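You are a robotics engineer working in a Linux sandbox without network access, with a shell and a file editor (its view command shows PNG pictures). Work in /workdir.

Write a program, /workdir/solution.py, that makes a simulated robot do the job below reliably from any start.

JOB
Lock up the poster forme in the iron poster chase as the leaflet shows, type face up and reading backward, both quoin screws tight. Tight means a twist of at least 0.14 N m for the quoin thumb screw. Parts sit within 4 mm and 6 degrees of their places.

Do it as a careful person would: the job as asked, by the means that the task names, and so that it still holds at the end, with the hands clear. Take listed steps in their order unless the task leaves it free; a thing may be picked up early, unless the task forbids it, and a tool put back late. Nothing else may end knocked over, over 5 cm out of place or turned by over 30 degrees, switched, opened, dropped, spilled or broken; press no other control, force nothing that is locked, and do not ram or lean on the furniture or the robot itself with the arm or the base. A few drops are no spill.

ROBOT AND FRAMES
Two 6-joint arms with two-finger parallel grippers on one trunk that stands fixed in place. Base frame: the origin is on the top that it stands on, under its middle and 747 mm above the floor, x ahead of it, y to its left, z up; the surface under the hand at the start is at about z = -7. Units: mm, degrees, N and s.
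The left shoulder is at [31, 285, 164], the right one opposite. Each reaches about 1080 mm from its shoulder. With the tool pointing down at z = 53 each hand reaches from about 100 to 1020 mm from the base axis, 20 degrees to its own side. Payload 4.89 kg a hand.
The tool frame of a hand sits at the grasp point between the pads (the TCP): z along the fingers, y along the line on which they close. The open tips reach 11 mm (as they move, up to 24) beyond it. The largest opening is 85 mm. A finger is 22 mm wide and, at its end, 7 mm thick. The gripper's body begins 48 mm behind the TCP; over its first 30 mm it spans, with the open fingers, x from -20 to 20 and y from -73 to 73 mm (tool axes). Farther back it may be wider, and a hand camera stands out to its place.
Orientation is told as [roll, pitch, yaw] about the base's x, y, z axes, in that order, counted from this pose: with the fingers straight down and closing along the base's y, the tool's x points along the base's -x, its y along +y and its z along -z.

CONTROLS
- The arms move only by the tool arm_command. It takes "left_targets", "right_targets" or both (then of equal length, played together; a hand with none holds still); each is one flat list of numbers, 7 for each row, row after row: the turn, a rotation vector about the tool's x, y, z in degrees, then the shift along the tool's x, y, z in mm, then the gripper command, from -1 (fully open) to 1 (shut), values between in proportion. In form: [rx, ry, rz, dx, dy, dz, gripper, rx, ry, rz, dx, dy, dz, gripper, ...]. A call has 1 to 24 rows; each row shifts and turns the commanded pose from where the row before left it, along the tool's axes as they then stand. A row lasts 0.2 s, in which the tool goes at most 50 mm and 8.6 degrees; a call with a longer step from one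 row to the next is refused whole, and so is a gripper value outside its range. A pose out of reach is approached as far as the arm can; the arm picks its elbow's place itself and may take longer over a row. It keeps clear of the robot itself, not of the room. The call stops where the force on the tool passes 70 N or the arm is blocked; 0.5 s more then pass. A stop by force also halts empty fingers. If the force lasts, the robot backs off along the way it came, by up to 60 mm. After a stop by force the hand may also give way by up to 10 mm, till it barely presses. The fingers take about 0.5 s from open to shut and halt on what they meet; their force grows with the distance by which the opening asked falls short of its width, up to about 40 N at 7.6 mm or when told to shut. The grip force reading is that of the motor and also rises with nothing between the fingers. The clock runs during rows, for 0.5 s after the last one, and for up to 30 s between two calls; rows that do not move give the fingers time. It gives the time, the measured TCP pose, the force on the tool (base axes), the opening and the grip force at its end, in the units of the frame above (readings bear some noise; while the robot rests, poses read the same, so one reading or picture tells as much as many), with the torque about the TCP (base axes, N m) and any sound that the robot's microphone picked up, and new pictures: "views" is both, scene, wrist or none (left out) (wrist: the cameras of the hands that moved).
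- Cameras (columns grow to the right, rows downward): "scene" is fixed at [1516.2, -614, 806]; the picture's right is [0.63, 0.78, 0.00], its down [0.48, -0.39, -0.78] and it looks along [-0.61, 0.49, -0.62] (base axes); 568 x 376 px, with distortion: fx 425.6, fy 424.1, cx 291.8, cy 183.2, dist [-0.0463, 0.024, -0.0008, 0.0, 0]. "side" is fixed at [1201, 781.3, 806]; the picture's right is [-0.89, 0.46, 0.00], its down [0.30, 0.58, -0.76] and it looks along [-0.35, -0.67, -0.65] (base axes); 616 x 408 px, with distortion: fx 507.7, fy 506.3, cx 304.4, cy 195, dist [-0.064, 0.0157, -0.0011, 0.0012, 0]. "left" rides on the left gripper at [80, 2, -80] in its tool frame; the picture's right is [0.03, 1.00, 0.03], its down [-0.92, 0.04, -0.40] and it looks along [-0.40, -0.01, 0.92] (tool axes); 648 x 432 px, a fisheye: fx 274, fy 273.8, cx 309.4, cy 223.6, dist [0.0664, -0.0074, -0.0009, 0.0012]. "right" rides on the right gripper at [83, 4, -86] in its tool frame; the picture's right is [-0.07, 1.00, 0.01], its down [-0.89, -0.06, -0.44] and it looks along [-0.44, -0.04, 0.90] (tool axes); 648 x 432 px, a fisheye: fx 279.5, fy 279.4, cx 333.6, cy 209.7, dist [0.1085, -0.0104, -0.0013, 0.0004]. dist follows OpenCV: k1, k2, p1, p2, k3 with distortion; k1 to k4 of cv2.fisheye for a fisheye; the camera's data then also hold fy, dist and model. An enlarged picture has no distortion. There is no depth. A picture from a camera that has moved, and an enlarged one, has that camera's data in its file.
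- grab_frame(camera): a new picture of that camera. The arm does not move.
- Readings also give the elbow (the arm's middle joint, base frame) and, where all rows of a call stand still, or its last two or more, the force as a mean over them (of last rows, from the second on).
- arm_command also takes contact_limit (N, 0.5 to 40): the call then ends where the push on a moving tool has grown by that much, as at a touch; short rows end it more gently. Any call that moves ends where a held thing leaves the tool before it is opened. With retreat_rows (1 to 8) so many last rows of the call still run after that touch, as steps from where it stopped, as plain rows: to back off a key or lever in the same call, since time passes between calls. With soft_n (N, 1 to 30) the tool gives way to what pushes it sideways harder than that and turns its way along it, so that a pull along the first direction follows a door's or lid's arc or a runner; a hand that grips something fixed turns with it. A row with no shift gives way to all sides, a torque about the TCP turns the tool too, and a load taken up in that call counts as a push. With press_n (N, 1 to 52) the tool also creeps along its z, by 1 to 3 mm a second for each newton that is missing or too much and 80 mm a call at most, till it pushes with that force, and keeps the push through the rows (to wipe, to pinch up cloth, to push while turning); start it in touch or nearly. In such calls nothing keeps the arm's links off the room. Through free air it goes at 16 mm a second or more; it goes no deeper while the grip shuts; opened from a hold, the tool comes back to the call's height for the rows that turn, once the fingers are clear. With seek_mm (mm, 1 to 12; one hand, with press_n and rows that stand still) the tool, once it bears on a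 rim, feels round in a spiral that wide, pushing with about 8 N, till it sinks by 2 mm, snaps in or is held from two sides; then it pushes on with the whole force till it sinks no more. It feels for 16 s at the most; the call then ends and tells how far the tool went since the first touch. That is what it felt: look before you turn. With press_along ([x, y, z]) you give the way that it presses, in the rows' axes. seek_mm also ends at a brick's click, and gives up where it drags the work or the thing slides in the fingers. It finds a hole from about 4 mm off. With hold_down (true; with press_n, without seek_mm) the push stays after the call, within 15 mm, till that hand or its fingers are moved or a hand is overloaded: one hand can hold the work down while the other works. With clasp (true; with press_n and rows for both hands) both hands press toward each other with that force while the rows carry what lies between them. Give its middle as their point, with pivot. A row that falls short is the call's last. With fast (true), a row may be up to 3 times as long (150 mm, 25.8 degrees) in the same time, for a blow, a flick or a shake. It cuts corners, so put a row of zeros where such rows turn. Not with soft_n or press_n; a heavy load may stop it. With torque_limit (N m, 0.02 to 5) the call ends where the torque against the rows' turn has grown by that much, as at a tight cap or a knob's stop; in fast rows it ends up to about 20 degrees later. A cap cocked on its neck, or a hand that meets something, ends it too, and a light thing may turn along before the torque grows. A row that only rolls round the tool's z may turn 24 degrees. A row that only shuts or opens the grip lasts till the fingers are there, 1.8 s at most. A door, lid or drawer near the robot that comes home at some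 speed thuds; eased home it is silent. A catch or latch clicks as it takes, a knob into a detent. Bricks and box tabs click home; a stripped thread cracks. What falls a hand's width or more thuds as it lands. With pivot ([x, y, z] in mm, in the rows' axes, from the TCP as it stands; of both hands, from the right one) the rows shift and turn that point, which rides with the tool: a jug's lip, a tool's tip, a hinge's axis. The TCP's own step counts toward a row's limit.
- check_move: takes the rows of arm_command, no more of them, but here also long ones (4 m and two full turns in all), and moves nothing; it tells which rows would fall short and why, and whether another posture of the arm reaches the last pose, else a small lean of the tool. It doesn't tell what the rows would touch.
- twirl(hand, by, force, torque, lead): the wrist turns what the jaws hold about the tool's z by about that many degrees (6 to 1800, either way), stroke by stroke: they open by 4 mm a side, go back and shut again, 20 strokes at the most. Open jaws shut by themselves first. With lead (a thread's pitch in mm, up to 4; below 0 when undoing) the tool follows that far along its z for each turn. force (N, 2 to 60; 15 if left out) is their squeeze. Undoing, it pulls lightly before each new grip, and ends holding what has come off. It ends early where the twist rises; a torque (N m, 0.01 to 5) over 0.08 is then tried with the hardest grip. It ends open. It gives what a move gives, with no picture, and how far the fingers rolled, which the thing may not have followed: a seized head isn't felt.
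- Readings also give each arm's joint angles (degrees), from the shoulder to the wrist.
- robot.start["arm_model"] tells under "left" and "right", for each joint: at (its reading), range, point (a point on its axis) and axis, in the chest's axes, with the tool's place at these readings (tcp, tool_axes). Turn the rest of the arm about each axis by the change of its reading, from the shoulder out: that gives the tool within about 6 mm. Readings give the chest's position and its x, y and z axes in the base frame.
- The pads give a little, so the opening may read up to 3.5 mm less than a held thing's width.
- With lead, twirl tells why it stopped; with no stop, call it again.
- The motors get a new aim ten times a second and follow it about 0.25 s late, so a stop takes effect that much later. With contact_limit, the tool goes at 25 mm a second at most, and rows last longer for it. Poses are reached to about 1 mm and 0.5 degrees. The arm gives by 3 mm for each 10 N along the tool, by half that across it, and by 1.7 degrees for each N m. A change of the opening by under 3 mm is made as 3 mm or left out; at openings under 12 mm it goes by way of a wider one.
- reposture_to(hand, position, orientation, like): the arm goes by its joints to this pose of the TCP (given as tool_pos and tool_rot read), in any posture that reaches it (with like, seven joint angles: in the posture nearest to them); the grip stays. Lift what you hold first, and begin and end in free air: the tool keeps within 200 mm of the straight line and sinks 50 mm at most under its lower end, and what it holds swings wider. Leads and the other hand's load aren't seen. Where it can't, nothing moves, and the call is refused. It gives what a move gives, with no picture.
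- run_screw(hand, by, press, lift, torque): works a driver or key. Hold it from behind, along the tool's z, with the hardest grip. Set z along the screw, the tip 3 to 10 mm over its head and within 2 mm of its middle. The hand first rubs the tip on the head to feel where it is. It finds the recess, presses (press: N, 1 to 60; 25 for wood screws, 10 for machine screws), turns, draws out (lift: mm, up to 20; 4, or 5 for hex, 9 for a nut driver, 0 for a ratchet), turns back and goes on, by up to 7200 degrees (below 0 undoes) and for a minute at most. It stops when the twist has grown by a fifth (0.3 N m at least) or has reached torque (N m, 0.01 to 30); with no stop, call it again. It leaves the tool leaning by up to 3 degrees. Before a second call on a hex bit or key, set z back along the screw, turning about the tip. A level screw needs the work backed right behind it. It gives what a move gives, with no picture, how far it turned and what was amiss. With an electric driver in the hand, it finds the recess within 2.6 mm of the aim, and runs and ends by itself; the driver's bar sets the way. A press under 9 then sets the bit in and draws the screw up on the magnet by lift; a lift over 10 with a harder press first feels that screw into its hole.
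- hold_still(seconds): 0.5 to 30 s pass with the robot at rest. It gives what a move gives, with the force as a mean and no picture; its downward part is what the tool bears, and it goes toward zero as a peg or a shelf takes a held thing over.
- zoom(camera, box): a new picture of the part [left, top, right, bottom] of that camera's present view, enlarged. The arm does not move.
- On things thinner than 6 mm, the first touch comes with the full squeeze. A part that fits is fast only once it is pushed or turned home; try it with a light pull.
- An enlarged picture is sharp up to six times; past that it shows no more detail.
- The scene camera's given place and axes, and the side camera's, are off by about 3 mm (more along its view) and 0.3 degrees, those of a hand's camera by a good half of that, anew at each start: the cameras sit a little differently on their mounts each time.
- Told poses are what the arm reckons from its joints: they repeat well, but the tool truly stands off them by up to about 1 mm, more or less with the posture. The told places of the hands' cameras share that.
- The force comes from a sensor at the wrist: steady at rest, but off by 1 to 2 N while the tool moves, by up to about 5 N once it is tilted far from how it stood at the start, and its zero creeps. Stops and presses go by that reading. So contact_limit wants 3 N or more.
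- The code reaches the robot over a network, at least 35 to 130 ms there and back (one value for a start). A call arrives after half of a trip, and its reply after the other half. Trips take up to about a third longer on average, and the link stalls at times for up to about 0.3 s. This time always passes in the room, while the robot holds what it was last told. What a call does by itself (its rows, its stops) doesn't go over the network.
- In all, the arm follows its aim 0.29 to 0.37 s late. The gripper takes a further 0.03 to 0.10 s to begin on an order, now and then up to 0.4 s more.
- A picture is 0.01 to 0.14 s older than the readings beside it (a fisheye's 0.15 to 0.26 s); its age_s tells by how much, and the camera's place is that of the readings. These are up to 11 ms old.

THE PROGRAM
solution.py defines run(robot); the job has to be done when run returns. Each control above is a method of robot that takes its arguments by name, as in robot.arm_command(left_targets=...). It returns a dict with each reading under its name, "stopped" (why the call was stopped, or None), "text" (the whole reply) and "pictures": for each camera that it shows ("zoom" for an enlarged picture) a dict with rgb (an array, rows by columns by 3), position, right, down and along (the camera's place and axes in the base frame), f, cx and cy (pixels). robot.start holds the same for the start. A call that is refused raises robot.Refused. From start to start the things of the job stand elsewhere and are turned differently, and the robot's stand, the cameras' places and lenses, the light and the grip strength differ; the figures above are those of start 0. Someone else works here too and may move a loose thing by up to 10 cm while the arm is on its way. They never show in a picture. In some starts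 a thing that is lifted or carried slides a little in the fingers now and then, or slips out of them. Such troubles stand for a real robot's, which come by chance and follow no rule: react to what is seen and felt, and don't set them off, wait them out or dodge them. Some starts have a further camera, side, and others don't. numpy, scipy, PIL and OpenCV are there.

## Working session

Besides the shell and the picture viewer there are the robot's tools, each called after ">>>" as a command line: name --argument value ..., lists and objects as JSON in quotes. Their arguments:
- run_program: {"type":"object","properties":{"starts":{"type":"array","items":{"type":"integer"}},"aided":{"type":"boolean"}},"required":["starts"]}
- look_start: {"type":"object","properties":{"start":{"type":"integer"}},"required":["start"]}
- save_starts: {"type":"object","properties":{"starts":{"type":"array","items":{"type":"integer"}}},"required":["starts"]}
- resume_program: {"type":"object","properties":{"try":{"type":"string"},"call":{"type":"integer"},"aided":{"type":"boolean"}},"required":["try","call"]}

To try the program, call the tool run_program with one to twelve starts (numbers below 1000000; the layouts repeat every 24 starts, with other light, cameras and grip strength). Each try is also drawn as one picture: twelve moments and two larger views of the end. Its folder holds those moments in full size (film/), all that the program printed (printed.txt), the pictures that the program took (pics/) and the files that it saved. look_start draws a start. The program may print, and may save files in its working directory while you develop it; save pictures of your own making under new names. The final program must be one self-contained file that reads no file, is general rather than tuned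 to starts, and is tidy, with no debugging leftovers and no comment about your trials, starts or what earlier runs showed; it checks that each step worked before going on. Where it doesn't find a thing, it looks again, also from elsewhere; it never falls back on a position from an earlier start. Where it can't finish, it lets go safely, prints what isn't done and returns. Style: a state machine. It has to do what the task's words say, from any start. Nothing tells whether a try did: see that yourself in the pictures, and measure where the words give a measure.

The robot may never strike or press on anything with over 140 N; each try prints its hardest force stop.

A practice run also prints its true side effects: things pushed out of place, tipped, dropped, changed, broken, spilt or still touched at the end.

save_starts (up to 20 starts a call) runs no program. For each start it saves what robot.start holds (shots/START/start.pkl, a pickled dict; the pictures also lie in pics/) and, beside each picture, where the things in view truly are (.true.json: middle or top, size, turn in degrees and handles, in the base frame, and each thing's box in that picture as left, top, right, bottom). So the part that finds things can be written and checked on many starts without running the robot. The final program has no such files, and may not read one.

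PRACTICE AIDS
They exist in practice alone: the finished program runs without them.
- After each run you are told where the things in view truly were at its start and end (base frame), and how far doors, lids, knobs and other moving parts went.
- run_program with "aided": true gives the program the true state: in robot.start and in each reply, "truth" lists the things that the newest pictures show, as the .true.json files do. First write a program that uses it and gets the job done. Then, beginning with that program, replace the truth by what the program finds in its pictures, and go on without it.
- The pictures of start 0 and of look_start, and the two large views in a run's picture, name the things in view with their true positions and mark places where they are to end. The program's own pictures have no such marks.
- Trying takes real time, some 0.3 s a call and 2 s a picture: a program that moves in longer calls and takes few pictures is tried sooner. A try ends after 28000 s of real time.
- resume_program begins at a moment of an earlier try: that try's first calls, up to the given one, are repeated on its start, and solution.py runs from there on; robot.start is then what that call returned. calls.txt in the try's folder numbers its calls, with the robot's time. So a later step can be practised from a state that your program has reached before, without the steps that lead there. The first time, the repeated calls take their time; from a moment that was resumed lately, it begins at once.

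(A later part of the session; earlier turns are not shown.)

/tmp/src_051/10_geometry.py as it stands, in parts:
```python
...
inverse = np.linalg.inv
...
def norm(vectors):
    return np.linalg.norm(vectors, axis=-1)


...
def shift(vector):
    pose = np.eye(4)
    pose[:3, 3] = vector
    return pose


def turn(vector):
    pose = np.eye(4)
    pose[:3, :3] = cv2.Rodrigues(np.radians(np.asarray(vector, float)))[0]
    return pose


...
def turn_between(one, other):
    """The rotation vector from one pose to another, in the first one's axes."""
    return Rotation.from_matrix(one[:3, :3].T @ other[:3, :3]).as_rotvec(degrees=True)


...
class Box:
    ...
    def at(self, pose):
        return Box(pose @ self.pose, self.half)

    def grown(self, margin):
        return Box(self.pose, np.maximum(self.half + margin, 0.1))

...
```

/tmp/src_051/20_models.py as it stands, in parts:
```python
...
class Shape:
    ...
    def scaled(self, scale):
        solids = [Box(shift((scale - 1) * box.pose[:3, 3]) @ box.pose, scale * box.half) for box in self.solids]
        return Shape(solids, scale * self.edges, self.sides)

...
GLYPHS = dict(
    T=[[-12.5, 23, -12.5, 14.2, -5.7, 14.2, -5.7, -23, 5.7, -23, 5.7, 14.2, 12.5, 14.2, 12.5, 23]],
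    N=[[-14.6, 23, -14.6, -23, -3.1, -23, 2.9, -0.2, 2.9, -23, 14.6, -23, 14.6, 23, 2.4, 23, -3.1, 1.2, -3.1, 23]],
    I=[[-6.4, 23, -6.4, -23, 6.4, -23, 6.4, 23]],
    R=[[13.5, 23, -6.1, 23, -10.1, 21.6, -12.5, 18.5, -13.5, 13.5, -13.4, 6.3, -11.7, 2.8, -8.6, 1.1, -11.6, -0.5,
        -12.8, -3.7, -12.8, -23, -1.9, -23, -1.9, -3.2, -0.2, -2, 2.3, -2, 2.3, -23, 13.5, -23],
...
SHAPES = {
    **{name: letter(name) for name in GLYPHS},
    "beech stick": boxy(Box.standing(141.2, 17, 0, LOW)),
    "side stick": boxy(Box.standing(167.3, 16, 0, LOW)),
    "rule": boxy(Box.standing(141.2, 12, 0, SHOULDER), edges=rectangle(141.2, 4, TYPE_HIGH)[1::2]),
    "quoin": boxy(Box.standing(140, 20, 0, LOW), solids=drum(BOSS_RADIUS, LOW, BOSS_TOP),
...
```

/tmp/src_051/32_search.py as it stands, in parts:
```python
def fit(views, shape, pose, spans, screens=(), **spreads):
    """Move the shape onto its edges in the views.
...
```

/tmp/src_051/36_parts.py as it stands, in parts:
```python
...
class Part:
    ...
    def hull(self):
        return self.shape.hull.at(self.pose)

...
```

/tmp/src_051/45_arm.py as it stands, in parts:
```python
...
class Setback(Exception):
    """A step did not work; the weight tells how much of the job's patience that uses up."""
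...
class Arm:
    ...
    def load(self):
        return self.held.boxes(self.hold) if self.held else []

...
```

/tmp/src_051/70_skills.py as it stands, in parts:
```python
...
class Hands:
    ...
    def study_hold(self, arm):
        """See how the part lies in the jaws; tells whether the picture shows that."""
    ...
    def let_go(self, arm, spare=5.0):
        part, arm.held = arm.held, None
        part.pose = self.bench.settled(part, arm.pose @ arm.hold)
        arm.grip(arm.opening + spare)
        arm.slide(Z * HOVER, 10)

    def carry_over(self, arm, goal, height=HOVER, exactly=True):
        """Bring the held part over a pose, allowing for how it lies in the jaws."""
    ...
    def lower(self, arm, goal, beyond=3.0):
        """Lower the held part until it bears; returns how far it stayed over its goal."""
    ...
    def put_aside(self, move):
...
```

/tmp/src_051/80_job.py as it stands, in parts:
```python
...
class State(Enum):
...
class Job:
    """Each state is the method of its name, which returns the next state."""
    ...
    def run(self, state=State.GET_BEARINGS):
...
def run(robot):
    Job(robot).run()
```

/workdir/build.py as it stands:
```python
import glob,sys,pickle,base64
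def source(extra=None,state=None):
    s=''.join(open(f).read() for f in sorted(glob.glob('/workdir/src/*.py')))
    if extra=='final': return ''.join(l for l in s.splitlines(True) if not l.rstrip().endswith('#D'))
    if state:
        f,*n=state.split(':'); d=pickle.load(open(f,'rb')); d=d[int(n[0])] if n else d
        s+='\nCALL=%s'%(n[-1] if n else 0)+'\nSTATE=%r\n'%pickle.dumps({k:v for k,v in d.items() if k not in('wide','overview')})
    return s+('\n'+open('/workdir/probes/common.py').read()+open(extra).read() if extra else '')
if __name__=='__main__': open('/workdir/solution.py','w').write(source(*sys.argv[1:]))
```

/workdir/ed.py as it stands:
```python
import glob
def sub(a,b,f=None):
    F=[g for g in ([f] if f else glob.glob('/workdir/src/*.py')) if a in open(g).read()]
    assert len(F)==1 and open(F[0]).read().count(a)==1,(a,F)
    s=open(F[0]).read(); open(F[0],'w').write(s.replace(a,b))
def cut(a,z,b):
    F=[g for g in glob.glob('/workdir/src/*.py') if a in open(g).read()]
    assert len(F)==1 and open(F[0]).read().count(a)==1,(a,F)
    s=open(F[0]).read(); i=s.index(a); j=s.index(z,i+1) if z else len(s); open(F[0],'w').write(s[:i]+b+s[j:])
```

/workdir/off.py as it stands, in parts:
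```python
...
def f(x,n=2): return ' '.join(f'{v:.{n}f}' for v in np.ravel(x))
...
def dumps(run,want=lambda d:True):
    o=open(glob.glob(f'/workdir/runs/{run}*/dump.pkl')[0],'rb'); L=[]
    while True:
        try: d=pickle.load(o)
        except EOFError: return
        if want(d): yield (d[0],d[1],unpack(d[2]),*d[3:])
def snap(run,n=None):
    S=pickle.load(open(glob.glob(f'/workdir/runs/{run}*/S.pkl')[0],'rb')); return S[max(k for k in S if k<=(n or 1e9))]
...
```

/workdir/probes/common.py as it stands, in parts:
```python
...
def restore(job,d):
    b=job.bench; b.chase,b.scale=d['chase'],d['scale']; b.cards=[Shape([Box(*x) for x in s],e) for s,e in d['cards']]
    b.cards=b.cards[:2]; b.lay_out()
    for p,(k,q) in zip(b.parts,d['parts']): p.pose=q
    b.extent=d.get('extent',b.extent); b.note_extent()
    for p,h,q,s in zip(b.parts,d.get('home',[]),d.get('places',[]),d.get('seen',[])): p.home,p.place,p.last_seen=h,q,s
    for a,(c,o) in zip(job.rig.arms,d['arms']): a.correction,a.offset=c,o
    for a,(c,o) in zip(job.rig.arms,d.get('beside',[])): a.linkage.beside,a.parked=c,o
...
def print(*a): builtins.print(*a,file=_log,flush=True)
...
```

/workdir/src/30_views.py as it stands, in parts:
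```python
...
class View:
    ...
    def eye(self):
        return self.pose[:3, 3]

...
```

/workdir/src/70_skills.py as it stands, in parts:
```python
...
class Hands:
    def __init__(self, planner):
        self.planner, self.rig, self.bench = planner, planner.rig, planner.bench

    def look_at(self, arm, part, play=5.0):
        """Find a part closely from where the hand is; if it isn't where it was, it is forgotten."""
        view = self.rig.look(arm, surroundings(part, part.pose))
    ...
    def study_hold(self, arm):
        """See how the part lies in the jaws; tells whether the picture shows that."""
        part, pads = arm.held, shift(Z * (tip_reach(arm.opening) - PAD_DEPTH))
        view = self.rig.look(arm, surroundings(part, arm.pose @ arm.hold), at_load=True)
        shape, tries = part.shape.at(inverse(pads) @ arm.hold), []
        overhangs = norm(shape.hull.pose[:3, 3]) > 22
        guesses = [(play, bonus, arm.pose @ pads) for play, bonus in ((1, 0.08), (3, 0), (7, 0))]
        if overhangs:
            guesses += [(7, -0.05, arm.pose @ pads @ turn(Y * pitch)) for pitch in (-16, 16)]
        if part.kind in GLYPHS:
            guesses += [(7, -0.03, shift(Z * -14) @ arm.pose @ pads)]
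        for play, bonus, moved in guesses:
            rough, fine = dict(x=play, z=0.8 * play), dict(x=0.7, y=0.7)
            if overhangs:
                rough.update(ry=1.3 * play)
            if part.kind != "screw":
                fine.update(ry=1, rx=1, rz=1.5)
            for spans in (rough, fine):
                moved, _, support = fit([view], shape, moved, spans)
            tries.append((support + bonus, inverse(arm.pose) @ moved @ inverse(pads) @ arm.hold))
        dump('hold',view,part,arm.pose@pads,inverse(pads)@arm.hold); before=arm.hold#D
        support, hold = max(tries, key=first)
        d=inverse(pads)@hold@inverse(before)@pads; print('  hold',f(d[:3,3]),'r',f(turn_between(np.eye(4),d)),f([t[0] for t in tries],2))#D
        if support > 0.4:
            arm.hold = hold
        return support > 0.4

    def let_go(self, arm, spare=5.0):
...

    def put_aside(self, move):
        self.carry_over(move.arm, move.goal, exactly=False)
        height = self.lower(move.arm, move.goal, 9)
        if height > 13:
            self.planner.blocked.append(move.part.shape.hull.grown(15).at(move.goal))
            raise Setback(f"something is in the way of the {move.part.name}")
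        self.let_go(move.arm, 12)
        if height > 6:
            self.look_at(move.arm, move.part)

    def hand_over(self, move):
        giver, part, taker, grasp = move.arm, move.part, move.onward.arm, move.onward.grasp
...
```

```bash
cd /workdir && sed -n 140,440p src/60_grasps.py
```

```text
@dataclass
class Move:
    """One hand takes a part to a pose: its place, given a setting, or else a stage. With no goal it keeps it.

    Given an onward move, the goal is in the air, where the other hand takes the part over.
    """
    arm: Arm
    part: Part
    grasp: Grasp
    goal: np.ndarray
    cost: float = 0.0
    setting: Setting = None
    onward: "Move" = None


class Planner:
    def __init__(self, rig):
        self.rig, self.bench = rig, rig.bench
        self.margin = MARGIN
        self.reached = {}
        self.failed = []  # poses of the tool at which a part could not be taken
        self.blocked = []  # boxes where a part could not be put down

    def in_reach(self, part, pose=None):
        """Whether a hand could take the part, where it lies or at a pose, if no other part were in the way."""
        pose = part.pose if pose is None else pose
        key = part.kind, pose.tobytes()
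        if key not in self.reached:
            rest = Part(part.kind, part.shape, pose).rest
            grasps = carrying_grasps(part, rest) + leaning_grasps(part, rest)
            self.reached[key] = any(self.costs(arm, part, [pose], grasps, 8, 8, self.bench.parts).min() < np.inf
                                    for arm in self.rig.arms)
        return self.reached[key]

    def costs(self, arm, part, poses, grasps, spare=6.0, margin=6.0, without=()):
        """For each pose of the part and each grasp, how awkward it is; infinite where it can't be."""
        space, table = self.rig.space(arm, [part, *without]), np.full((len(poses), len(grasps)), np.inf)
        for width in {grasp.width for grasp in grasps}:
            which = [index for index, grasp in enumerate(grasps) if grasp.width == width]
            tools = (np.array(poses)[:, None] @ np.array([grasps[index].pose for index in which])).reshape(-1, 4, 4)
            postures, costs = arm.linkage.postures(tools), np.full(len(tools), np.inf)
            room = space.arm_room(postures, width + 16)
            free = room > margin
            room[free] = np.minimum(room[free], space.arm_room(postures[free] + [0, 0, HOVER, 0, 0, 0], width + 35))
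            free = room > margin
            if free.any():
                space.floor -= 10
                tips = space.tip_room(tools[free], [*fingers(width), *fingers(width + spare)])
                space.floor += 10
                lowest = tools[free, 2] @ np.insert(tip_corners(width), 3, 1, 1).T
                tips[lowest.min(1) < space.floor + 1.5] = 0
                strain = 2 * np.maximum(18 - room[free], 0) + 3 * np.maximum(5 - tips, 0)
                costs[free] = np.where(tips > 0.2, strain + awkwardness(postures[free]), np.inf)
            failures = sum(norm(((tools - tool) * [60, 60, 60, 1]).reshape(-1, 16)) < 25 for tool in self.failed)
            table[:, which] = np.where(failures < 2, costs + 60 * failures, np.inf).reshape(len(poses), -1)
        return table + [grasp.cost for grasp in grasps]

    def holds(self, part, poses, grasps, spare=6.0, margin=None):
        """Each way to hold the part at one of the poses, as cost, arm, grasp and pose, the best first."""
        found = []
        for arm in self.rig.arms:
            table = self.costs(arm, part, poses, grasps, spare, margin or self.margin)
            found += [(column.min(), arm, grasp, poses[column.argmin()])
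                      for grasp, column in zip(grasps, table.T) if column.min() < np.inf]
        return sorted(found, key=first)

    def first_holds(self, part):
        """The ways to take a part where it lies."""
        return (self.holds(part, [part.pose], carrying_grasps(part, part.rest))
                or self.holds(part, [part.pose], leaning_grasps(part, part.rest)))

    def best_holds(self, part, poses, holds, margin):
        """For each pose, the least cost among the holds, and which hold has it."""
        table = np.full((len(poses), len(holds)), np.inf)
        for arm in self.rig.arms:
            which = [index for index, hold in enumerate(holds) if hold[1] is arm]
            if which and len(poses):
                grasps = [holds[index][2].squared for index in which]
                table[:, which] = self.costs(arm, part, poses, grasps, 14, margin)
        table += [hold[0] for hold in holds]
        return table.min(1), table.argmin(1)

    def stages(self, part, rest, shun):
        """Free poses on the bench or in the chase for a part on one face, in batches, those on its way first."""
        bench = self.bench
        spots = carry(bench.chase, lattice(np.arange(-520, 521, 26), np.arange(-260, 201, 26), [0]).reshape(-1, 3))
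        spots[:, 2] = bench.ground(spots)
        yaws = heading(bench.chase[:, 0]) + np.arange(0, 360, 15)
        poses = flats(*spots.T, yaws[:, None]).reshape(-1, 4, 4) @ rest
        levels, hull = poses[:, 2, 3] - rest[2, 3], part.shape.hull
        cores = placed_balls(poses, np.insert(Box(hull.pose, hull.half * 0.6).points(25), 3, 0, 1))[..., :3]
        free = (bench.supports(cores) & (np.abs(bench.ground(cores) - levels[:, None]) < 1)).all(1)
        for level in set(np.rint(levels[free])):
            on_it = free & (np.rint(levels) == level)
            low = [box for box in bench.low([part]) if box.points(1e4)[:, 2].max() > level + 1.5]
            space = Space(None, [TRUNK, *BASES, *bench.tall(), *shun, *self.blocked[-3:]], low, level - 30, None)
            free[on_it] = space.tip_room(poses[on_it], [hull], 14) > 9
        poses = poses[free]
        detour = norm(poses[:, :3, 3] - part.middle) + 1.3 * norm(poses[:, :3, 3] - part.place[:3, 3])
        detour += 60 * np.random.default_rng().random(len(poses)) + 8 * levels[free]
        return np.array_split(poses[np.argsort(detour)], len(poses) // 200 + 1)

    def stage(self, part, rest, starts, onward=(), cost=0.0, shun=()):
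        """The move that takes a part by one of the first holds to a stage where one of the onward ones suits."""
        starts = thinned([start for start in starts if start[2].suits(rest)], 30)
        for margin, batch in itertools.product((10, self.margin), self.stages(part, rest, shun) if starts else ()):
            there, which = self.best_holds(part, batch, starts, margin)
            batch, there, which = (values[there < np.inf] for values in (batch, there, which))
            total = there + (self.best_holds(part, batch, onward, margin)[0] if onward else 0)
            if (total < np.inf).any():
                _, arm, grasp, _ = starts[which[total.argmin()]]
                return Move(arm, part, grasp, batch[total.argmin()], cost + total.min())
        return None

    def move_toward(self, part, ends, setting=None):
        """The first move on a part's way into one of the holds; None if no hand can take it."""
        grasps = list(dict.fromkeys(end[2] for end in ends if abs((part.pose @ end[2].pose)[2, 1]) < 0.05))
        starts = {start[1:3]: start[0] for start in self.holds(part, [part.pose], grasps)}
        direct = [Move(arm, part, grasp, goal, cost + starts[arm, grasp], setting)
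                  for cost, arm, grasp, goal in ends if (arm, grasp) in starts]
        if direct:
            return min(direct, key=lambda move: move.cost)
        starts = self.first_holds(part)
        if not starts:
            return None
        upright, *others = part.rests()
        arms = {end[1] for end in ends}
        plans = [(upright, thinned(ends, 12))]
        if setting or arms.isdisjoint(start[1] for start in starts):
            plans += [(upright, passing_holds(part, upright, arms))]
        if setting:
            plans += [(upright, []), *((rest, passing_holds(part, rest, self.rig.arms)) for rest in others)]
        moves = (self.stage(part, rest, starts, onward, DETOUR * count)
                 for count, (rest, onward) in enumerate(plans, 1) if onward or rest is upright)
        move = next(filter(None, moves), None)
        if move is None or (move.cost > 3 * DETOUR and self.margin < MARGIN):
            return self.hand_over(part, starts, ends, setting) or move
        return move

    def meeting(self, part, grasps):
        """A low pose in the air at which both arms can hold a part, each by its grasp; None if there is none."""
        (right, left), bench = self.rig.arms, self.bench
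        hands = [placed_balls(grasp.pose[None], hand_balls(grasp.width + 20)) for grasp in grasps.values()]
        across = (grasps[left].pose - grasps[right].pose)[:3, 3]
        if norm(across) < 50 or gaps(hands[0], hands[1][0]) < 30:
            return None
        up = -unit(grasps[left].pose[:3, 2] + grasps[right].pose[:3, 2])
        ahead, frame = unit(np.cross(across, up)), np.eye(4)
        frame[:3, :3] = [ahead, np.cross(up, ahead), up]
        spots = lattice(range(400, 1001, 50), (-140, -70, 0, 70, 140), bench.top + np.arange(110, 400, 45))
        turns = lattice((0, -20, 20), (0, -20, -40), (0, -35, 35)).reshape(-1, 3)
        spots, ways = spots.reshape(-1, 3), np.array([turn(vector) @ frame for vector in turns])
        poses = (flats(*spots.T, 0)[:, None] @ ways).reshape(-1, 4, 4)
        costs = np.add.outer(spots[:, 2] + 200 * ~bench.supports(spots) + 50 * bench.in_chase(spots), norm(turns))
        poses = poses[np.argsort(costs.ravel())]
        for (arm, grasp), back in itertools.product(grasps.items(), (0, STANDOFF)):
            space, tools = self.rig.space(arm, [part]), poses @ grasp.pose @ shift(Z * -back)
            free = space.arm_room(arm.linkage.postures(tools), grasp.width + 20) > 20
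            poses = poses[free & (space.tip_room(poses, [part.shape.hull.grown(20)], 30) > 25)]
        for pose in poses:
            balls = [arm.balls(arm.linkage.postures(pose @ grasp.pose)[0]) for arm, grasp in grasps.items()]
            if gaps(balls[0][None], balls[1]) > 25:
                return pose
        return None

    def hand_over(self, part, starts, ends, setting):
        """The move that passes a long part to the other hand, for one of the holds or else to lay it down upright."""
        if part.kind not in RAKES:
            return None
        onward = [Move(arm, part, grasp, goal, cost, setting) for cost, arm, grasp, goal in thinned(ends, 12)]
        if part.rest[2, 2] < 0.9:
            onward += [Move(arm, part, grasp, None, cost + DETOUR)
                       for cost, arm, grasp, _ in passing_holds(part, part.rests()[0], self.rig.arms)]
        pairs = itertools.product(thinned(starts, 30), onward)
        for (cost, arm, grasp, _), move in sorted(pairs, key=lambda pair: pair[0][0] + pair[1].cost):
            pose = None if arm is move.arm else self.meeting(part, {arm: grasp.squared, move.arm: move.grasp})
            if pose is not None:
                return Move(arm, part, grasp, pose, cost + move.cost + 2 * DETOUR, onward=move)
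        return None

    def lay_down(self, arm):
        """A move that frees a hand of what it holds, level or else one end first; None if there is none."""
        part = arm.held
        held = [(0.0, arm, Grasp(inverse(arm.hold), arm.gripped, 0.0), None)]
        ways = [rest @ turn(pitch * arm.hold[1, :3]) for pitch in (0, 8, -8, 18, -18, 35, -35) for rest in part.rests()]
        ways = [shift(Z * -carry(way, part.shape.edges)[..., 2].min()) @ way for way in ways]
        moves = (self.stage(part, shift(Z * height) @ way, held, shun=shun)
                 for way in ways for height in (0, 4, 8) for shun in ([self.bench.plate], []))
        return next(filter(None, moves), None)

    def clear_away(self, part, shun=()):
        """A move that takes a part to the open bench, off the boxes to shun; None if there is none."""
        holds = self.first_holds(part)
        return self.stage(part, part.rest, holds, shun=[self.bench.plate, *shun]) if holds else None

    def make_room(self, part):
        """A move that takes the nearest of the loose parts round this one away, or None."""
        moves = (self.clear_away(other, [part.hull.grown(130)]) for other in self.bench.crowding(part))
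        return next(filter(None, moves), None)

    def next_move(self, part):
        """The move that brings a part nearer to its place, or None if no hand can take it."""
        for setting in (Setting.of(part, self.bench, *gap) for gap in itertools.product(ROW_GAPS, FINGER_GAPS)):
            ends = self.holds(part, setting.poses, setting.grasps, 3.5)
            if ends:
                break
        else:
            raise Setback(f"no hand can get the {part.kind} to its place")
        move = self.move_toward(part, ends, setting)
        for _ in range(12 * (part.kind == "screw" and part.pose[2, 2] < -0.9)):
            if move and move.goal[2, 2] > -0.9:
                break
            part.pose = part.pose @ turn(Z * 150)  # a screw on its head can be tipped to any side
            move = self.move_toward(part, ends, setting)
        return move

    def turning_hold(self, screw, pose):
        """The arm and the grasp with which a screw can be run down to this pose, as nearly along it as can be."""
        for margin, tilt in ((2, 0), (2, 2), (2, 4), (-4, 4)):
            holds = self.holds(screw, [pose], head_grasps(screw, range(0, 180, 15), {-tilt, tilt}), margin=margin)
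            if holds:
                return holds[0][1:3]
        raise Setback("no hand can get over the screw", 7)

    def push_styles(self, part):
        """The ways to hold the fingers against a part, as the tool's pose, the opening and a cost."""
        wall, height = self.bench.scale * LOW, 2 * part.shape.solids[0].half[2]
        styles = [(90, opening, tip, cost) for opening in (0, 32) for tip, cost in ((2.5, 10), (wall - 3.2, 20))]
        if height > wall + 3.2:
            styles += [(90, 0, wall + 1.2, 25), (90, 32, wall + 1.2, 25), (0, 0, wall + 1.2, 38)]
        if part.kind not in GLYPHS:  # the fingers' flat sides push low down, so that a narrow part doesn't tip
            styles += [(0, 50, 2, -20), (0, 16, 2, -12), (25, 0, 2, -8), (-25, 0, 2, -8), (0, 50, wall - 3.2, 20)]
        return [(turn(Z * yaw) @ bite(opening, tip, tilt, flip), opening, cost + opening / 20 + abs(tilt))
                for (yaw, opening, tip, cost), tilt, flip in itertools.product(styles, range(-24, 25, 8), (0, 180))]

    def push(self, part, way):
        """The best way to push a part in the chase home, as arm, first pose, opening and stroke; None if none."""
        body, offers = part.shape.solids[0].at(part.pose), []
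        frame = flat(*body.pose[:2, 3], self.bench.chase[2, 3], heading(way))
        outline, heights = carry(inverse(frame), body.points(2)), (part.shape.size[2], 2 * body.half[2])
        depth, breadth, _ = np.abs(frame.T @ part.place)[:3, :3] @ body.half
        home = carry(inverse(frame), part.place[:3, 3])[0] - depth
        for aside in breadth * np.array([0, -0.3, 0.3, -0.65, 0.65]):
            for style, opening, cost in self.push_styles(part):
                points = carry(style, np.vstack([box.points(2) for box in fingers(opening)]))
                front, low_front = (points[points[:, 2] < height, 0].max() for height in heights)
                touching = points[(points[:, 2] < heights[1]) & (points[:, 0] > low_front - 1), 1]
                if np.abs(touching - touching.mean() + aside).min() > breadth - 3:
                    continue
                pose = shift(Y * (aside - touching.mean())) @ style
                back = outline[np.abs(outline[:, 1] - aside) < np.ptp(points[:, 1]) / 2 + 3, 0].min()
                poses = np.array([frame @ shift(X * (x - front - 2)) @ pose for x in np.linspace(back, home, 3)])
                for arm in self.rig.arms:
                    space = self.rig.space(arm, [part])
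                    room = space.arm_room(arm.linkage.postures([*poses, shift(Z * HOVER) @ poses[0]]), 60).min()
                    if room > 5 and space.tip_room(poses, fingers(opening)).min() > 0.8:
                        strain = cost + 2 * max(15 - room, 0) + 2 * (front - low_front)
                        strain += norm((arm.linkage.postures(poses)[0] - arm.posture) * EFFORT) / 50
                        offers.append((strain, arm, poses[0], opening, home - back + 2 + front - low_front))
            if offers:
                return min(offers, key=first)[1:]
        return None

    def drag(self, part, way):
        """How to draw a part along with the finger tips on its top, as arm, pose and stroke; None if none."""
        spot, offers = part.middle + 2 * way + Z * np.ptp(part.hull.points(1e3)[:, 2]) / 2, []
        for arm, tilt, flip, length in itertools.product(self.rig.arms, range(-24, 25, 8), (0, 180), (12, 7, 3)):
            pose = flat(*spot, heading(way) + 90) @ bite(0, 0, tilt, flip)
            space, poses = self.rig.space(arm, [part]), [pose, shift(way * length) @ pose, shift(Z * HOVER) @ pose]
            room = space.arm_room(arm.linkage.postures(poses), 60).min()
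            if room > 5 and space.tip_room(poses, fingers(0)).min() > 0:
                offers.append((abs(tilt) - length, arm, pose, way * length))
        return min(offers, key=first)[1:] if offers else None

    def drag_clear(self, part, attempt):
        """One of the drags that free a part in the chase from the walls and its neighbours; None if there is none."""
        chase, outline = self.bench.chase, part.hull.points(10)
        beside = [box for box in self.bench.low([part]) if box.pose[2, 3] > chase[2, 3]]
        ways = sorted((chase[:3, :3] @ toward(yaw) for yaw in range(0, 360, 45)),
                      key=lambda way: sum(np.exp(-box.distance(outline + 12 * way) / 6).sum() for box in beside))
        return next(filter(None, (self.drag(part, way) for way in np.roll(ways[:4], -attempt, 0))), None)


def spread_out(total, count):
    """Indices of the first few entries of a ranked list, and of a sample of the rest."""
    return np.unique(np.minimum(np.arange(count) + np.linspace(0, 1, count) ** 3 * max(total - count, 0), total - 1)
                     .astype(int))


def thinned(holds, count):
    """A sample of each arm's ranked holds."""
    kept = []
    for arm in dict.fromkeys(hold[1] for hold in holds):
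        own = [hold for hold in holds if hold[1] is arm]
        kept += [own[index] for index in spread_out(len(own), count)]
    return kept
```

```bash
cd /workdir && cat > e.py <<'E'
from ed import *
sub('''            guesses += [(7, -0.03, shift(Z * -14) @ arm.pose @ pads)]
''','''            sunk = shift(Z * -14) @ arm.pose @ pads
            guesses += [(7, -0.03 - abs(pitch) / 200, sunk @ turn(Y * pitch)) for pitch in (0, -8, 8, -16, 16)]
''')
sub('''            tries.append((support + bonus, inverse(arm.pose) @ moved @ inverse(pads) @ arm.hold))
''','''            tries.append((support + bonus, inverse(arm.pose) @ moved))
''')
sub('''        support, hold = max(tries, key=first)
        d=inverse(pads)@hold@inverse(before)@pads; print(''','''        support, moved = max(tries, key=first)
        d=inverse(pads)@moved; print(''')
sub('''            arm.hold = hold
        return support > 0.4
''','''            arm.hold = moved @ inverse(pads) @ arm.hold
            if norm((moved - pads)[:3, 3]) > 12:
                raise Setback(f"the {part.name} has slid to the tips of the jaws")
        return support > 0.4
''')
sub('''    def put_aside(self, move):
        self.carry_over(move.arm, move.goal, exactly=False)
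        height = self.lower(move.arm, move.goal, 9)
        if height > 13:
            self.planner.blocked.append(move.part.shape.hull.grown(15).at(move.goal))
            raise Setback(f"something is in the way of the {move.part.name}")
        self.let_go(move.arm, 12)
''','''    def put_aside(self, move):
        """Put a part down on a free spot. One that bears early at spot after spot hangs low in the jaws."""
        self.carry_over(move.arm, move.goal, exactly=False)
        height = self.lower(move.arm, move.goal, 9)
        if height > 13 and self.balked < 2:
            self.balked += 1
            self.planner.blocked.append(move.part.shape.hull.grown(15).at(move.goal))
            raise Setback(f"something is in the way of the {move.part.name}")
        self.balked = 0
        self.let_go(move.arm, 12)
''')
sub('''        self.planner, self.rig, self.bench = planner, planner.rig, planner.bench

    def look_at''','''        self.planner, self.rig, self.bench = planner, planner.rig, planner.bench
        self.balked = 0

    def look_at''')
E
python e.py && cat > t.py <<'E'
from sv import *
from multiprocessing import Pool
cv2.setNumThreads(1)
def refit(v,shape,P,pitches):
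    tries=[]; sunk=shift(Z*-14)@P
    for play,bonus,m in [(1,.08,P),(3,0,P),(7,0,P)]+[(7,-.03-abs(p)/200,sunk@turn(Y*p)) for p in pitches]:
        for spans in (dict(x=play,z=.8*play),dict(x=.7,y=.7,ry=1,rx=1,rz=1.5)): m,_,s=fit([v],shape,m,spans)
        tries.append((s+bonus,m))
    s,m=max(tries,key=first); d=inverse(P)@m; return [*d[:3,3],*turn_between(np.eye(4),d),s],[t[0] for t in tries]
def one(run):
    sc=snap(run)['scale']; out=[]
    for d in dumps(run,lambda d:d[3] in GLYPHS and d[0]=='hold'):
        v=d[2]; shape=SHAPES[d[3]].scaled(sc).at(d[5])
        a,t=refit(v,shape,d[4],(0,-8,8,-16,16)); out.append((run,d[1],d[3],a,t))
    return out
R=[os.path.basename(g) for g in sorted(glob.glob('runs/049*')+glob.glob('runs/051*')) if os.path.exists(g+'/S.pkl')]
with Pool(2) as P: O=sum(P.map(one,R,1),[])
print(len(O))
for o in sorted(O,key=lambda o:max(o[4][:3])-max(o[4][3:]))[:24]: print(*o[:3],f(o[3],1),'|',f(o[4]))
E
OMP_NUM_THREADS=1 OPENBLAS_NUM_THREADS=1 timeout 550 python t.py
```

```text
503
051_start305 483 E -0.1 0.4 13.3 -0.4 15.4 0.1 0.5 | 0.22 0.21 0.25 0.38 0.37 0.45 0.31 0.53
051_start305 467 E 0.6 0.2 12.6 0.1 15.7 0.7 0.5 | 0.24 0.21 0.24 0.40 0.37 0.45 0.31 0.48
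051_start305 503 E 1.0 0.3 12.1 0.5 15.8 0.6 0.5 | 0.25 0.23 0.24 0.38 0.36 0.45 0.32 0.49
051_start305 495 E 0.7 0.3 12.6 -0.1 15.6 0.1 0.5 | 0.26 0.23 0.24 0.40 0.37 0.44 0.33 0.50
051_start305 490 E 1.1 0.4 12.3 0.3 15.8 0.6 0.5 | 0.24 0.22 0.24 0.38 0.36 0.32 0.33 0.48
051_start305 459 E 1.1 0.3 12.3 -0.2 15.8 0.4 0.5 | 0.27 0.24 0.26 0.34 0.37 0.45 0.32 0.50
051_start305 511 E 0.8 0.3 12.2 0.2 15.7 0.3 0.5 | 0.25 0.23 0.24 0.37 0.36 0.46 0.32 0.47
051_start305 521 E 0.5 0.2 12.7 0.2 15.5 0.2 0.5 | 0.26 0.25 0.31 0.36 0.38 0.45 0.32 0.52
051_start305 516 E 0.3 0.3 13.0 -0.1 15.5 0.0 0.5 | 0.29 0.22 0.24 0.39 0.37 0.43 0.32 0.50
051_start305 444 E 0.7 0.3 12.8 0.0 15.8 0.8 0.5 | 0.24 0.21 0.25 0.37 0.36 0.43 0.31 0.45
051_start305 451 E 0.9 0.3 12.3 -0.1 15.8 0.7 0.5 | 0.25 0.23 0.25 0.36 0.36 0.35 0.33 0.46
051_start305 529 E 0.9 0.2 12.1 0.4 15.7 0.3 0.5 | 0.25 0.22 0.27 0.39 0.38 0.46 0.33 0.47
051_start305 475 E 0.5 0.2 12.5 0.0 15.5 0.5 0.5 | 0.25 0.25 0.28 0.39 0.37 0.45 0.32 0.48
051_start305 438 E 0.9 0.2 12.7 0.3 15.7 0.8 0.5 | 0.29 0.26 0.25 0.38 0.39 0.46 0.33 0.48
051_start305 537 E 1.0 0.5 12.0 0.5 15.7 0.3 0.5 | 0.29 0.23 0.23 0.33 0.36 0.33 0.32 0.46
051_start305 441 E -2.7 0.3 17.5 -1.0 8.6 -0.3 0.4 | 0.25 0.24 0.27 0.38 0.38 0.39 0.34 0.35
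051_start305 191 N 1.7 0.0 4.3 -0.0 0.8 0.1 0.5 | 0.22 0.49 0.54 0.46 0.49 0.29 0.41 0.26
051_start310 450 P 1.4 -0.2 1.6 0.2 -1.5 -0.0 0.6 | 0.46 0.63 0.63 0.33 0.25 0.28 0.21 0.57
051_start305 250 I -0.5 0.1 2.8 -0.0 -1.9 -0.1 0.7 | 0.54 0.71 0.65 0.62 0.48 0.60 0.33 0.41
051_start330 196 I 0.0 0.2 0.3 -0.1 -0.2 0.0 0.8 | 0.78 0.70 0.70 0.67 0.33 0.46 0.36 0.47
051_start315 199 I -0.2 0.6 -0.5 -0.3 -1.1 -0.2 0.7 | 0.72 0.68 0.58 0.46 0.44 0.59 0.34 0.41
049_start327 181 I -0.1 0.8 -0.1 -0.1 -0.7 0.1 0.7 | 0.75 0.67 0.66 0.50 0.41 0.61 0.26 0.44
049_start296 347 I -0.2 -0.5 0.2 -0.2 -0.4 0.0 0.7 | 0.75 0.67 0.62 0.42 0.41 0.60 0.27 0.42
051_start314 175 I -0.8 -0.4 0.0 -0.3 1.3 -0.3 0.7 | 0.65 0.65 0.65 0.43 0.43 0.50 0.25 0.25
```

```bash
cd /workdir && cat probes/common.py probes/full.py probes/short.py | cut -c1-260; python - <<'E'
import pickle
S=pickle.load(open('/workdir/runs/051_start305/S.pkl','rb')); print([k for k in S if 400<k<470]); print(S[441].keys())
E
```

```text
import pickle,time
def pack(v): return dict(picture={**v.picture,'rgb':cv2.imencode('.png',v.picture['rgb'])[1]},tool=v.tool,pose=v.pose,screens=[(b.pose,b.half) for b in v.screens])
def f(x,n=1): return ' '.join(f'{v:.{n}f}' for v in np.ravel(x))
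def snapshot(job):
    b=job.bench
    return dict(chase=b.chase,scale=b.scale,cards=[([(x.pose,x.half) for x in c.solids],c.edges) for c in b.cards],parts=[(p.kind,p.pose) for p in b.parts],arms=[(a.correction,a.offset) for a in job.rig.arms],beside=[(a.linkage.beside,a.parked) for a in job.ri
def restore(job,d):
    b=job.bench; b.chase,b.scale=d['chase'],d['scale']; b.cards=[Shape([Box(*x) for x in s],e) for s,e in d['cards']]
    b.cards=b.cards[:2]; b.lay_out()
    for p,(k,q) in zip(b.parts,d['parts']): p.pose=q
    b.extent=d.get('extent',b.extent); b.note_extent()
    for p,h,q,s in zip(b.parts,d.get('home',[]),d.get('places',[]),d.get('seen',[])): p.home,p.place,p.last_seen=h,q,s
    for a,(c,o) in zip(job.rig.arms,d['arms']): a.correction,a.offset=c,o
    for a,(c,o) in zip(job.rig.arms,d.get('beside',[])): a.linkage.beside,a.parked=c,o
import builtins,traceback
_log=open('log.txt','w') if __name__!='solution' else None
def print(*a): builtins.print(*a,file=_log,flush=True)
say=builtins.print
def run(robot):
    try: main(robot)
    except Exception as e:
        print(traceback.format_exc()); say('EXC',repr(e)[:150])
if 'STATE' in globals():
    _init=Job.__init__
    def _resumed(self,robot):
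        pics={}
        for c in ('scene','left','right'): pics.update(robot.grab_frame(camera=c)['pictures'])
        robot.start={**robot.hold_still(seconds=0.5),'pictures':pics}; _init(self,robot); _n[0]=CALL+4
    Job.__init__=_resumed
_S={}; _n=[0]
def note(job,state):
    if job.bench.parts: _S[_n[0]]=snapshot(job); pickle.dump(_S,open('S.pkl','wb'))
    if state.name not in('CHOOSE','DELIVER','FETCH'): print(f'[{_n[0]}]',state.name,job.part and job.part.kind,'t',job.rig.arms[0].readings['t'])
_call=Arm.call
def _counted(self,control,**a):
    _n[0]+=1; r=_call(self,control,**a)
    x=' '.join(l for l in r['text'].split('\n') if not l.startswith(('left_','right_','chest','t:','left j','right j','hardest','stops so')))
    if 'leant' in x or r['stopped'] and 'contact' not in r['stopped'] and 'as was asked' not in r['stopped']: print('  !!',_n[0],x[:200])
    if control not in('zoom','grab_frame'): builtins.print(_n[0],self.name,control,f(self.pose[:3,3]),'P',f(self.posture,0),'F',f(self.force),'o',self.opening,x,file=_log2,flush=True)
    return r
_log2=open('calls2.txt','w') if _log else None
def dump(tag,view,part,*rest):
    with open('dump.pkl','ab') as o: pickle.dump((tag,_n[0],{**pack(view),'picture':{**view.picture,'rgb':cv2.imencode('.jpg',view.picture['rgb'],[1,97,cv2.IMWRITE_JPEG_SAMPLING_FACTOR,cv2.IMWRITE_JPEG_SAMPLING_FACTOR_444])[1]}},part.kind,*rest),o)
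Arm.call=_counted
def main(robot):
    job=Job(robot)
    if 'STATE' in globals(): restore(job,pickle.loads(STATE)); job.run(State.CHOOSE)
    else: job.run()
def main(robot):
    job=Job(robot)
    if 'STATE' in globals(): restore(job,pickle.loads(STATE)); job.run(State.CHOOSE)
    else: job.run()

_note=note
def note(job,state):
    _note(job,state)
    if _n[0]>CALL+90 and state.name=='CHOOSE' and not job.busy_arm: raise Exception('enough')
[407, 414, 425, 438, 441, 447, 448, 455, 456, 463, 464]
dict_keys(['chase', 'scale', 'cards', 'parts', 'arms', 'beside', 'home', 'extent', 'places', 'seen'])
```

```bash
cd /workdir && cat > probes/held.py <<'E'
def main(robot):
    job=Job(robot); restore(job,pickle.loads(STATE)); arm=job.rig.arms[0]; b=job.bench
    part=next(p for p in b.parts if p.kind=='E'); b.step=7; job.part=part
    arm.held,arm.hold=part,inverse(arm.pose)@shift(Z*40)@part.pose; arm.gripped=52.8; arm.asked=42.9
    try: job.hands.study_hold(arm)
    except Setback as s: print('Setback',s)
    job.run(State.RECOVER)

_note=note
def note(job,state):
    _note(job,state)
    if job.bench.step>7 and state.name=='CHOOSE' and not job.busy_arm: raise Exception('enough')
E
python build.py probes/held.py runs/051_start305/S.pkl:438
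```

```text
(no output)
```

>>> resume_program --try "051_start305" --call 438

```text
start 305: the program ran to its end; ended at 881 s after 76 calls; force stops 0; side effects: none; picture: runs/052_start305/film.png
truly, at the start (base frame, mm): poster letter p middle [933.0, -464.0, 2.0], turned -50.0 degrees; poster letter r middle [975.0, -355.0, 2.0], turned -25.0 degrees; poster letter i middle [982.0, -160.0, 2.0], turned -161.0 degrees; poster letter n middle [857.0, -360.0, 2.0], turned 134.0 degrees; poster letter t middle [782.0, -603.0, 2.0], turned -127.0 degrees; poster letter s middle [674.0, -423.0, 2.0], turned -136.0 degrees; poster letter a middle [740.0, -314.0, 2.0], turned 16.0 degrees; poster letter l middle [664.0, -331.0, 2.0], turned -24.0 degrees; poster letter e middle [785.0, -458.0, 2.0], turned -63.0 degrees; beech furniture stick middle [938.0, 179.0, -1.0], turned 72.0 degrees; beech furniture stick middle [1021.0, 1.0, -1.0], turned -124.0 degrees; brass rule middle [709.0, 126.0, 2.0], turned 107.0 degrees; red side stick middle [649.0, 134.0, -1.0], turned 89.0 degrees; steel quoin middle [827.0, 111.0, 3.0], turned 84.0 degrees; steel quoin middle [743.0, -517.0, 3.0], turned 179.0 degrees; quoin thumb screw middle [961.0, 376.0, 4.0], turned 42.0 degrees
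truly, at the end (base frame, mm): poster letter p middle [700.0, -79.0, 15.0], turned 89.0 degrees; poster letter r middle [699.0, -112.0, 15.0], turned 89.0 degrees; poster letter i middle [699.0, -137.0, 15.0], turned -91.0 degrees; poster letter n middle [699.0, -163.0, 15.0], turned 89.0 degrees; poster letter t middle [698.0, -196.0, 15.0], turned 89.0 degrees; poster letter s middle [674.0, -423.0, 2.0], turned -136.0 degrees; poster letter a middle [740.0, -314.0, 2.0], turned 16.0 degrees; poster letter l middle [780.0, -160.0, 15.0], turned 89.0 degrees; poster letter e middle [764.0, -194.0, 15.0], turned 89.0 degrees; beech furniture stick middle [664.0, -136.0, 11.0], turned -91.0 degrees; beech furniture stick middle [955.0, -119.0, -1.0], turned -121.0 degrees; brass rule middle [732.0, -137.0, 15.0], turned 89.0 degrees; red side stick middle [719.0, 142.0, -1.0], turned 29.0 degrees; steel quoin middle [827.0, 111.0, 3.0], turned 84.0 degrees; steel quoin middle [743.0, -517.0, 3.0], turned 179.0 degrees; quoin thumb screw middle [961.0, 376.0, 4.0], turned 42.0 degrees
EXC Exception('enough')
```

```bash
cd /workdir && cut -c1-150 runs/052_start305/log.txt | head -50
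```

```text
  hold -0.1 0.1 14.2 r -0.6 15.3 -0.2 0.27 0.23 0.25 0.38 0.38 0.45 0.33 0.62
Setback the letter E has slid to the tips of the jaws
[444] RECOVER E t 779.4
  hold -0.5 0.1 0.8 r -0.2 -0.8 0.1 0.80 0.72 0.72 0.12 0.16 0.12 0.13 0.18
  lowered 1.2 off 0.5 -0.5 1.2 F -0.4 0.0 0.1
[455] PLAN E t 796.5
  E right 11 0 in
  see E 0.67 moved 0.5 -0.1 0.0 at -105.2 -32.2
  grip 52.9 52.8 34.6 err 0.1 -0.1 0.5 F -0.4 0.2 0.6 lean 0
  hold -0.1 0.3 -0.9 r -0.1 1.4 -0.2 0.79 0.72 0.73 0.17 0.18 0.28 0.15 0.16
  hold 0.2 0.1 0.2 r 0.1 -0.8 0.2 0.78 0.70 0.70 0.30 0.19 0.26 0.15 0.14
  lowered 1.0 off 0.3 0.5 1.0 F -0.7 0.3 0.7
  slid 1.2 -15.5 1.5 F -0.8 1.5 -0.2
  see E 0.64 moved -0.3 0.2 -0.0 at 1.4 -15.3
[479] PUSH E t 827.9
  pushed True open 0 17.3 18.5 F 0.9 0.8 -0.7
  see E 0.82 moved -0.5 0.1 0.0 at 1.5 0.5
[490] PLAN L t 845.7
  L right 14 0 in
  see L 0.61 moved 2.1 -0.6 0.2 at -172.7 97.2
  grip 52.9 52.8 35.9 err 0.1 0.3 -0.4 F -0.7 0.0 0.5 lean 0
  hold 0.4 0.5 -0.3 r -0.4 0.1 -0.2 0.70 0.65 0.62 0.26 0.29 0.25 0.28 0.17
  hold -0.4 0.4 -0.0 r 0.0 -0.0 -0.0 0.71 0.63 0.64 0.29 0.30 0.29 0.28 0.18
  lowered 0.5 off -0.3 0.4 0.5 F -0.5 0.5 0.5
  slid 1.5 -15.3 1.4 F -0.6 1.3 -0.3
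  see L 0.69 moved 0.3 0.3 -0.7 at 1.8 -15.6
Traceback (most recent call last):
  File "solution.py", line 2866, in run
    try: main(robot)
         ~~~~^^^^^^^
  File "solution.py", line 2897, in main
    job.run(State.RECOVER)
    ~~~~~~~^^^^^^^^^^^^^^^
  File "solution.py", line 2470, in run
    note(self,state)#D
    ~~~~^^^^^^^^^^^^
  File "solution.py", line 2902, in note
    if job.bench.step>7 and state.name=='CHOOSE' and not job.busy_arm: raise Exception('enough')
                                                                       ^^^^^^^^^^^^^^^^^^^^^^^^^
Exception: enough
```

```bash
cd /workdir && rm -rf /tmp/src_053 && cp -r src /tmp/src_053 && python build.py final && awk 'length>120' solution.py | wc -l && python -c "import solution; print(solution.run)" && grep -n "print(\|pickle\|open(\|#D" solution.py; sed -n '/def study_hold/,/def let_go/p' solution.py; md5sum solution.py
```

```text
0
<function run at 0x7fa52f578680>
2454:                print(f"Setback: {setback}.")
2809:        print(f"Not done: {'; '.join(undone)}." if undone else "The forme is locked up.")
    def study_hold(self, arm):
        """See how the part lies in the jaws; tells whether the picture shows that."""
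        part, pads = arm.held, shift(Z * (tip_reach(arm.opening) - PAD_DEPTH))
        view = self.rig.look(arm, surroundings(part, arm.pose @ arm.hold), at_load=True)
        shape, tries = part.shape.at(inverse(pads) @ arm.hold), []
        overhangs = norm(shape.hull.pose[:3, 3]) > 22
        guesses = [(play, bonus, arm.pose @ pads) for play, bonus in ((1, 0.08), (3, 0), (7, 0))]
        if overhangs:
            guesses += [(7, -0.05, arm.pose @ pads @ turn(Y * pitch)) for pitch in (-16, 16)]
        if part.kind in GLYPHS:
            sunk = shift(Z * -14) @ arm.pose @ pads
            guesses += [(7, -0.03 - abs(pitch) / 200, sunk @ turn(Y * pitch)) for pitch in (0, -8, 8, -16, 16)]
        for play, bonus, moved in guesses:
            rough, fine = dict(x=play, z=0.8 * play), dict(x=0.7, y=0.7)
            if overhangs:
                rough.update(ry=1.3 * play)
            if part.kind != "screw":
                fine.update(ry=1, rx=1, rz=1.5)
            for spans in (rough, fine):
                moved, _, support = fit([view], shape, moved, spans)
            tries.append((support + bonus, inverse(arm.pose) @ moved))
        support, moved = max(tries, key=first)
        if support > 0.4:
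            arm.hold = moved @ inverse(pads) @ arm.hold
            if norm((moved - pads)[:3, 3]) > 12:
                raise Setback(f"the {part.name} has slid to the tips of the jaws")
        return support > 0.4

    def let_go(self, arm, spare=5.0):
a0f15e2c57b0d84e3f5e16822b0aa601  solution.py
```

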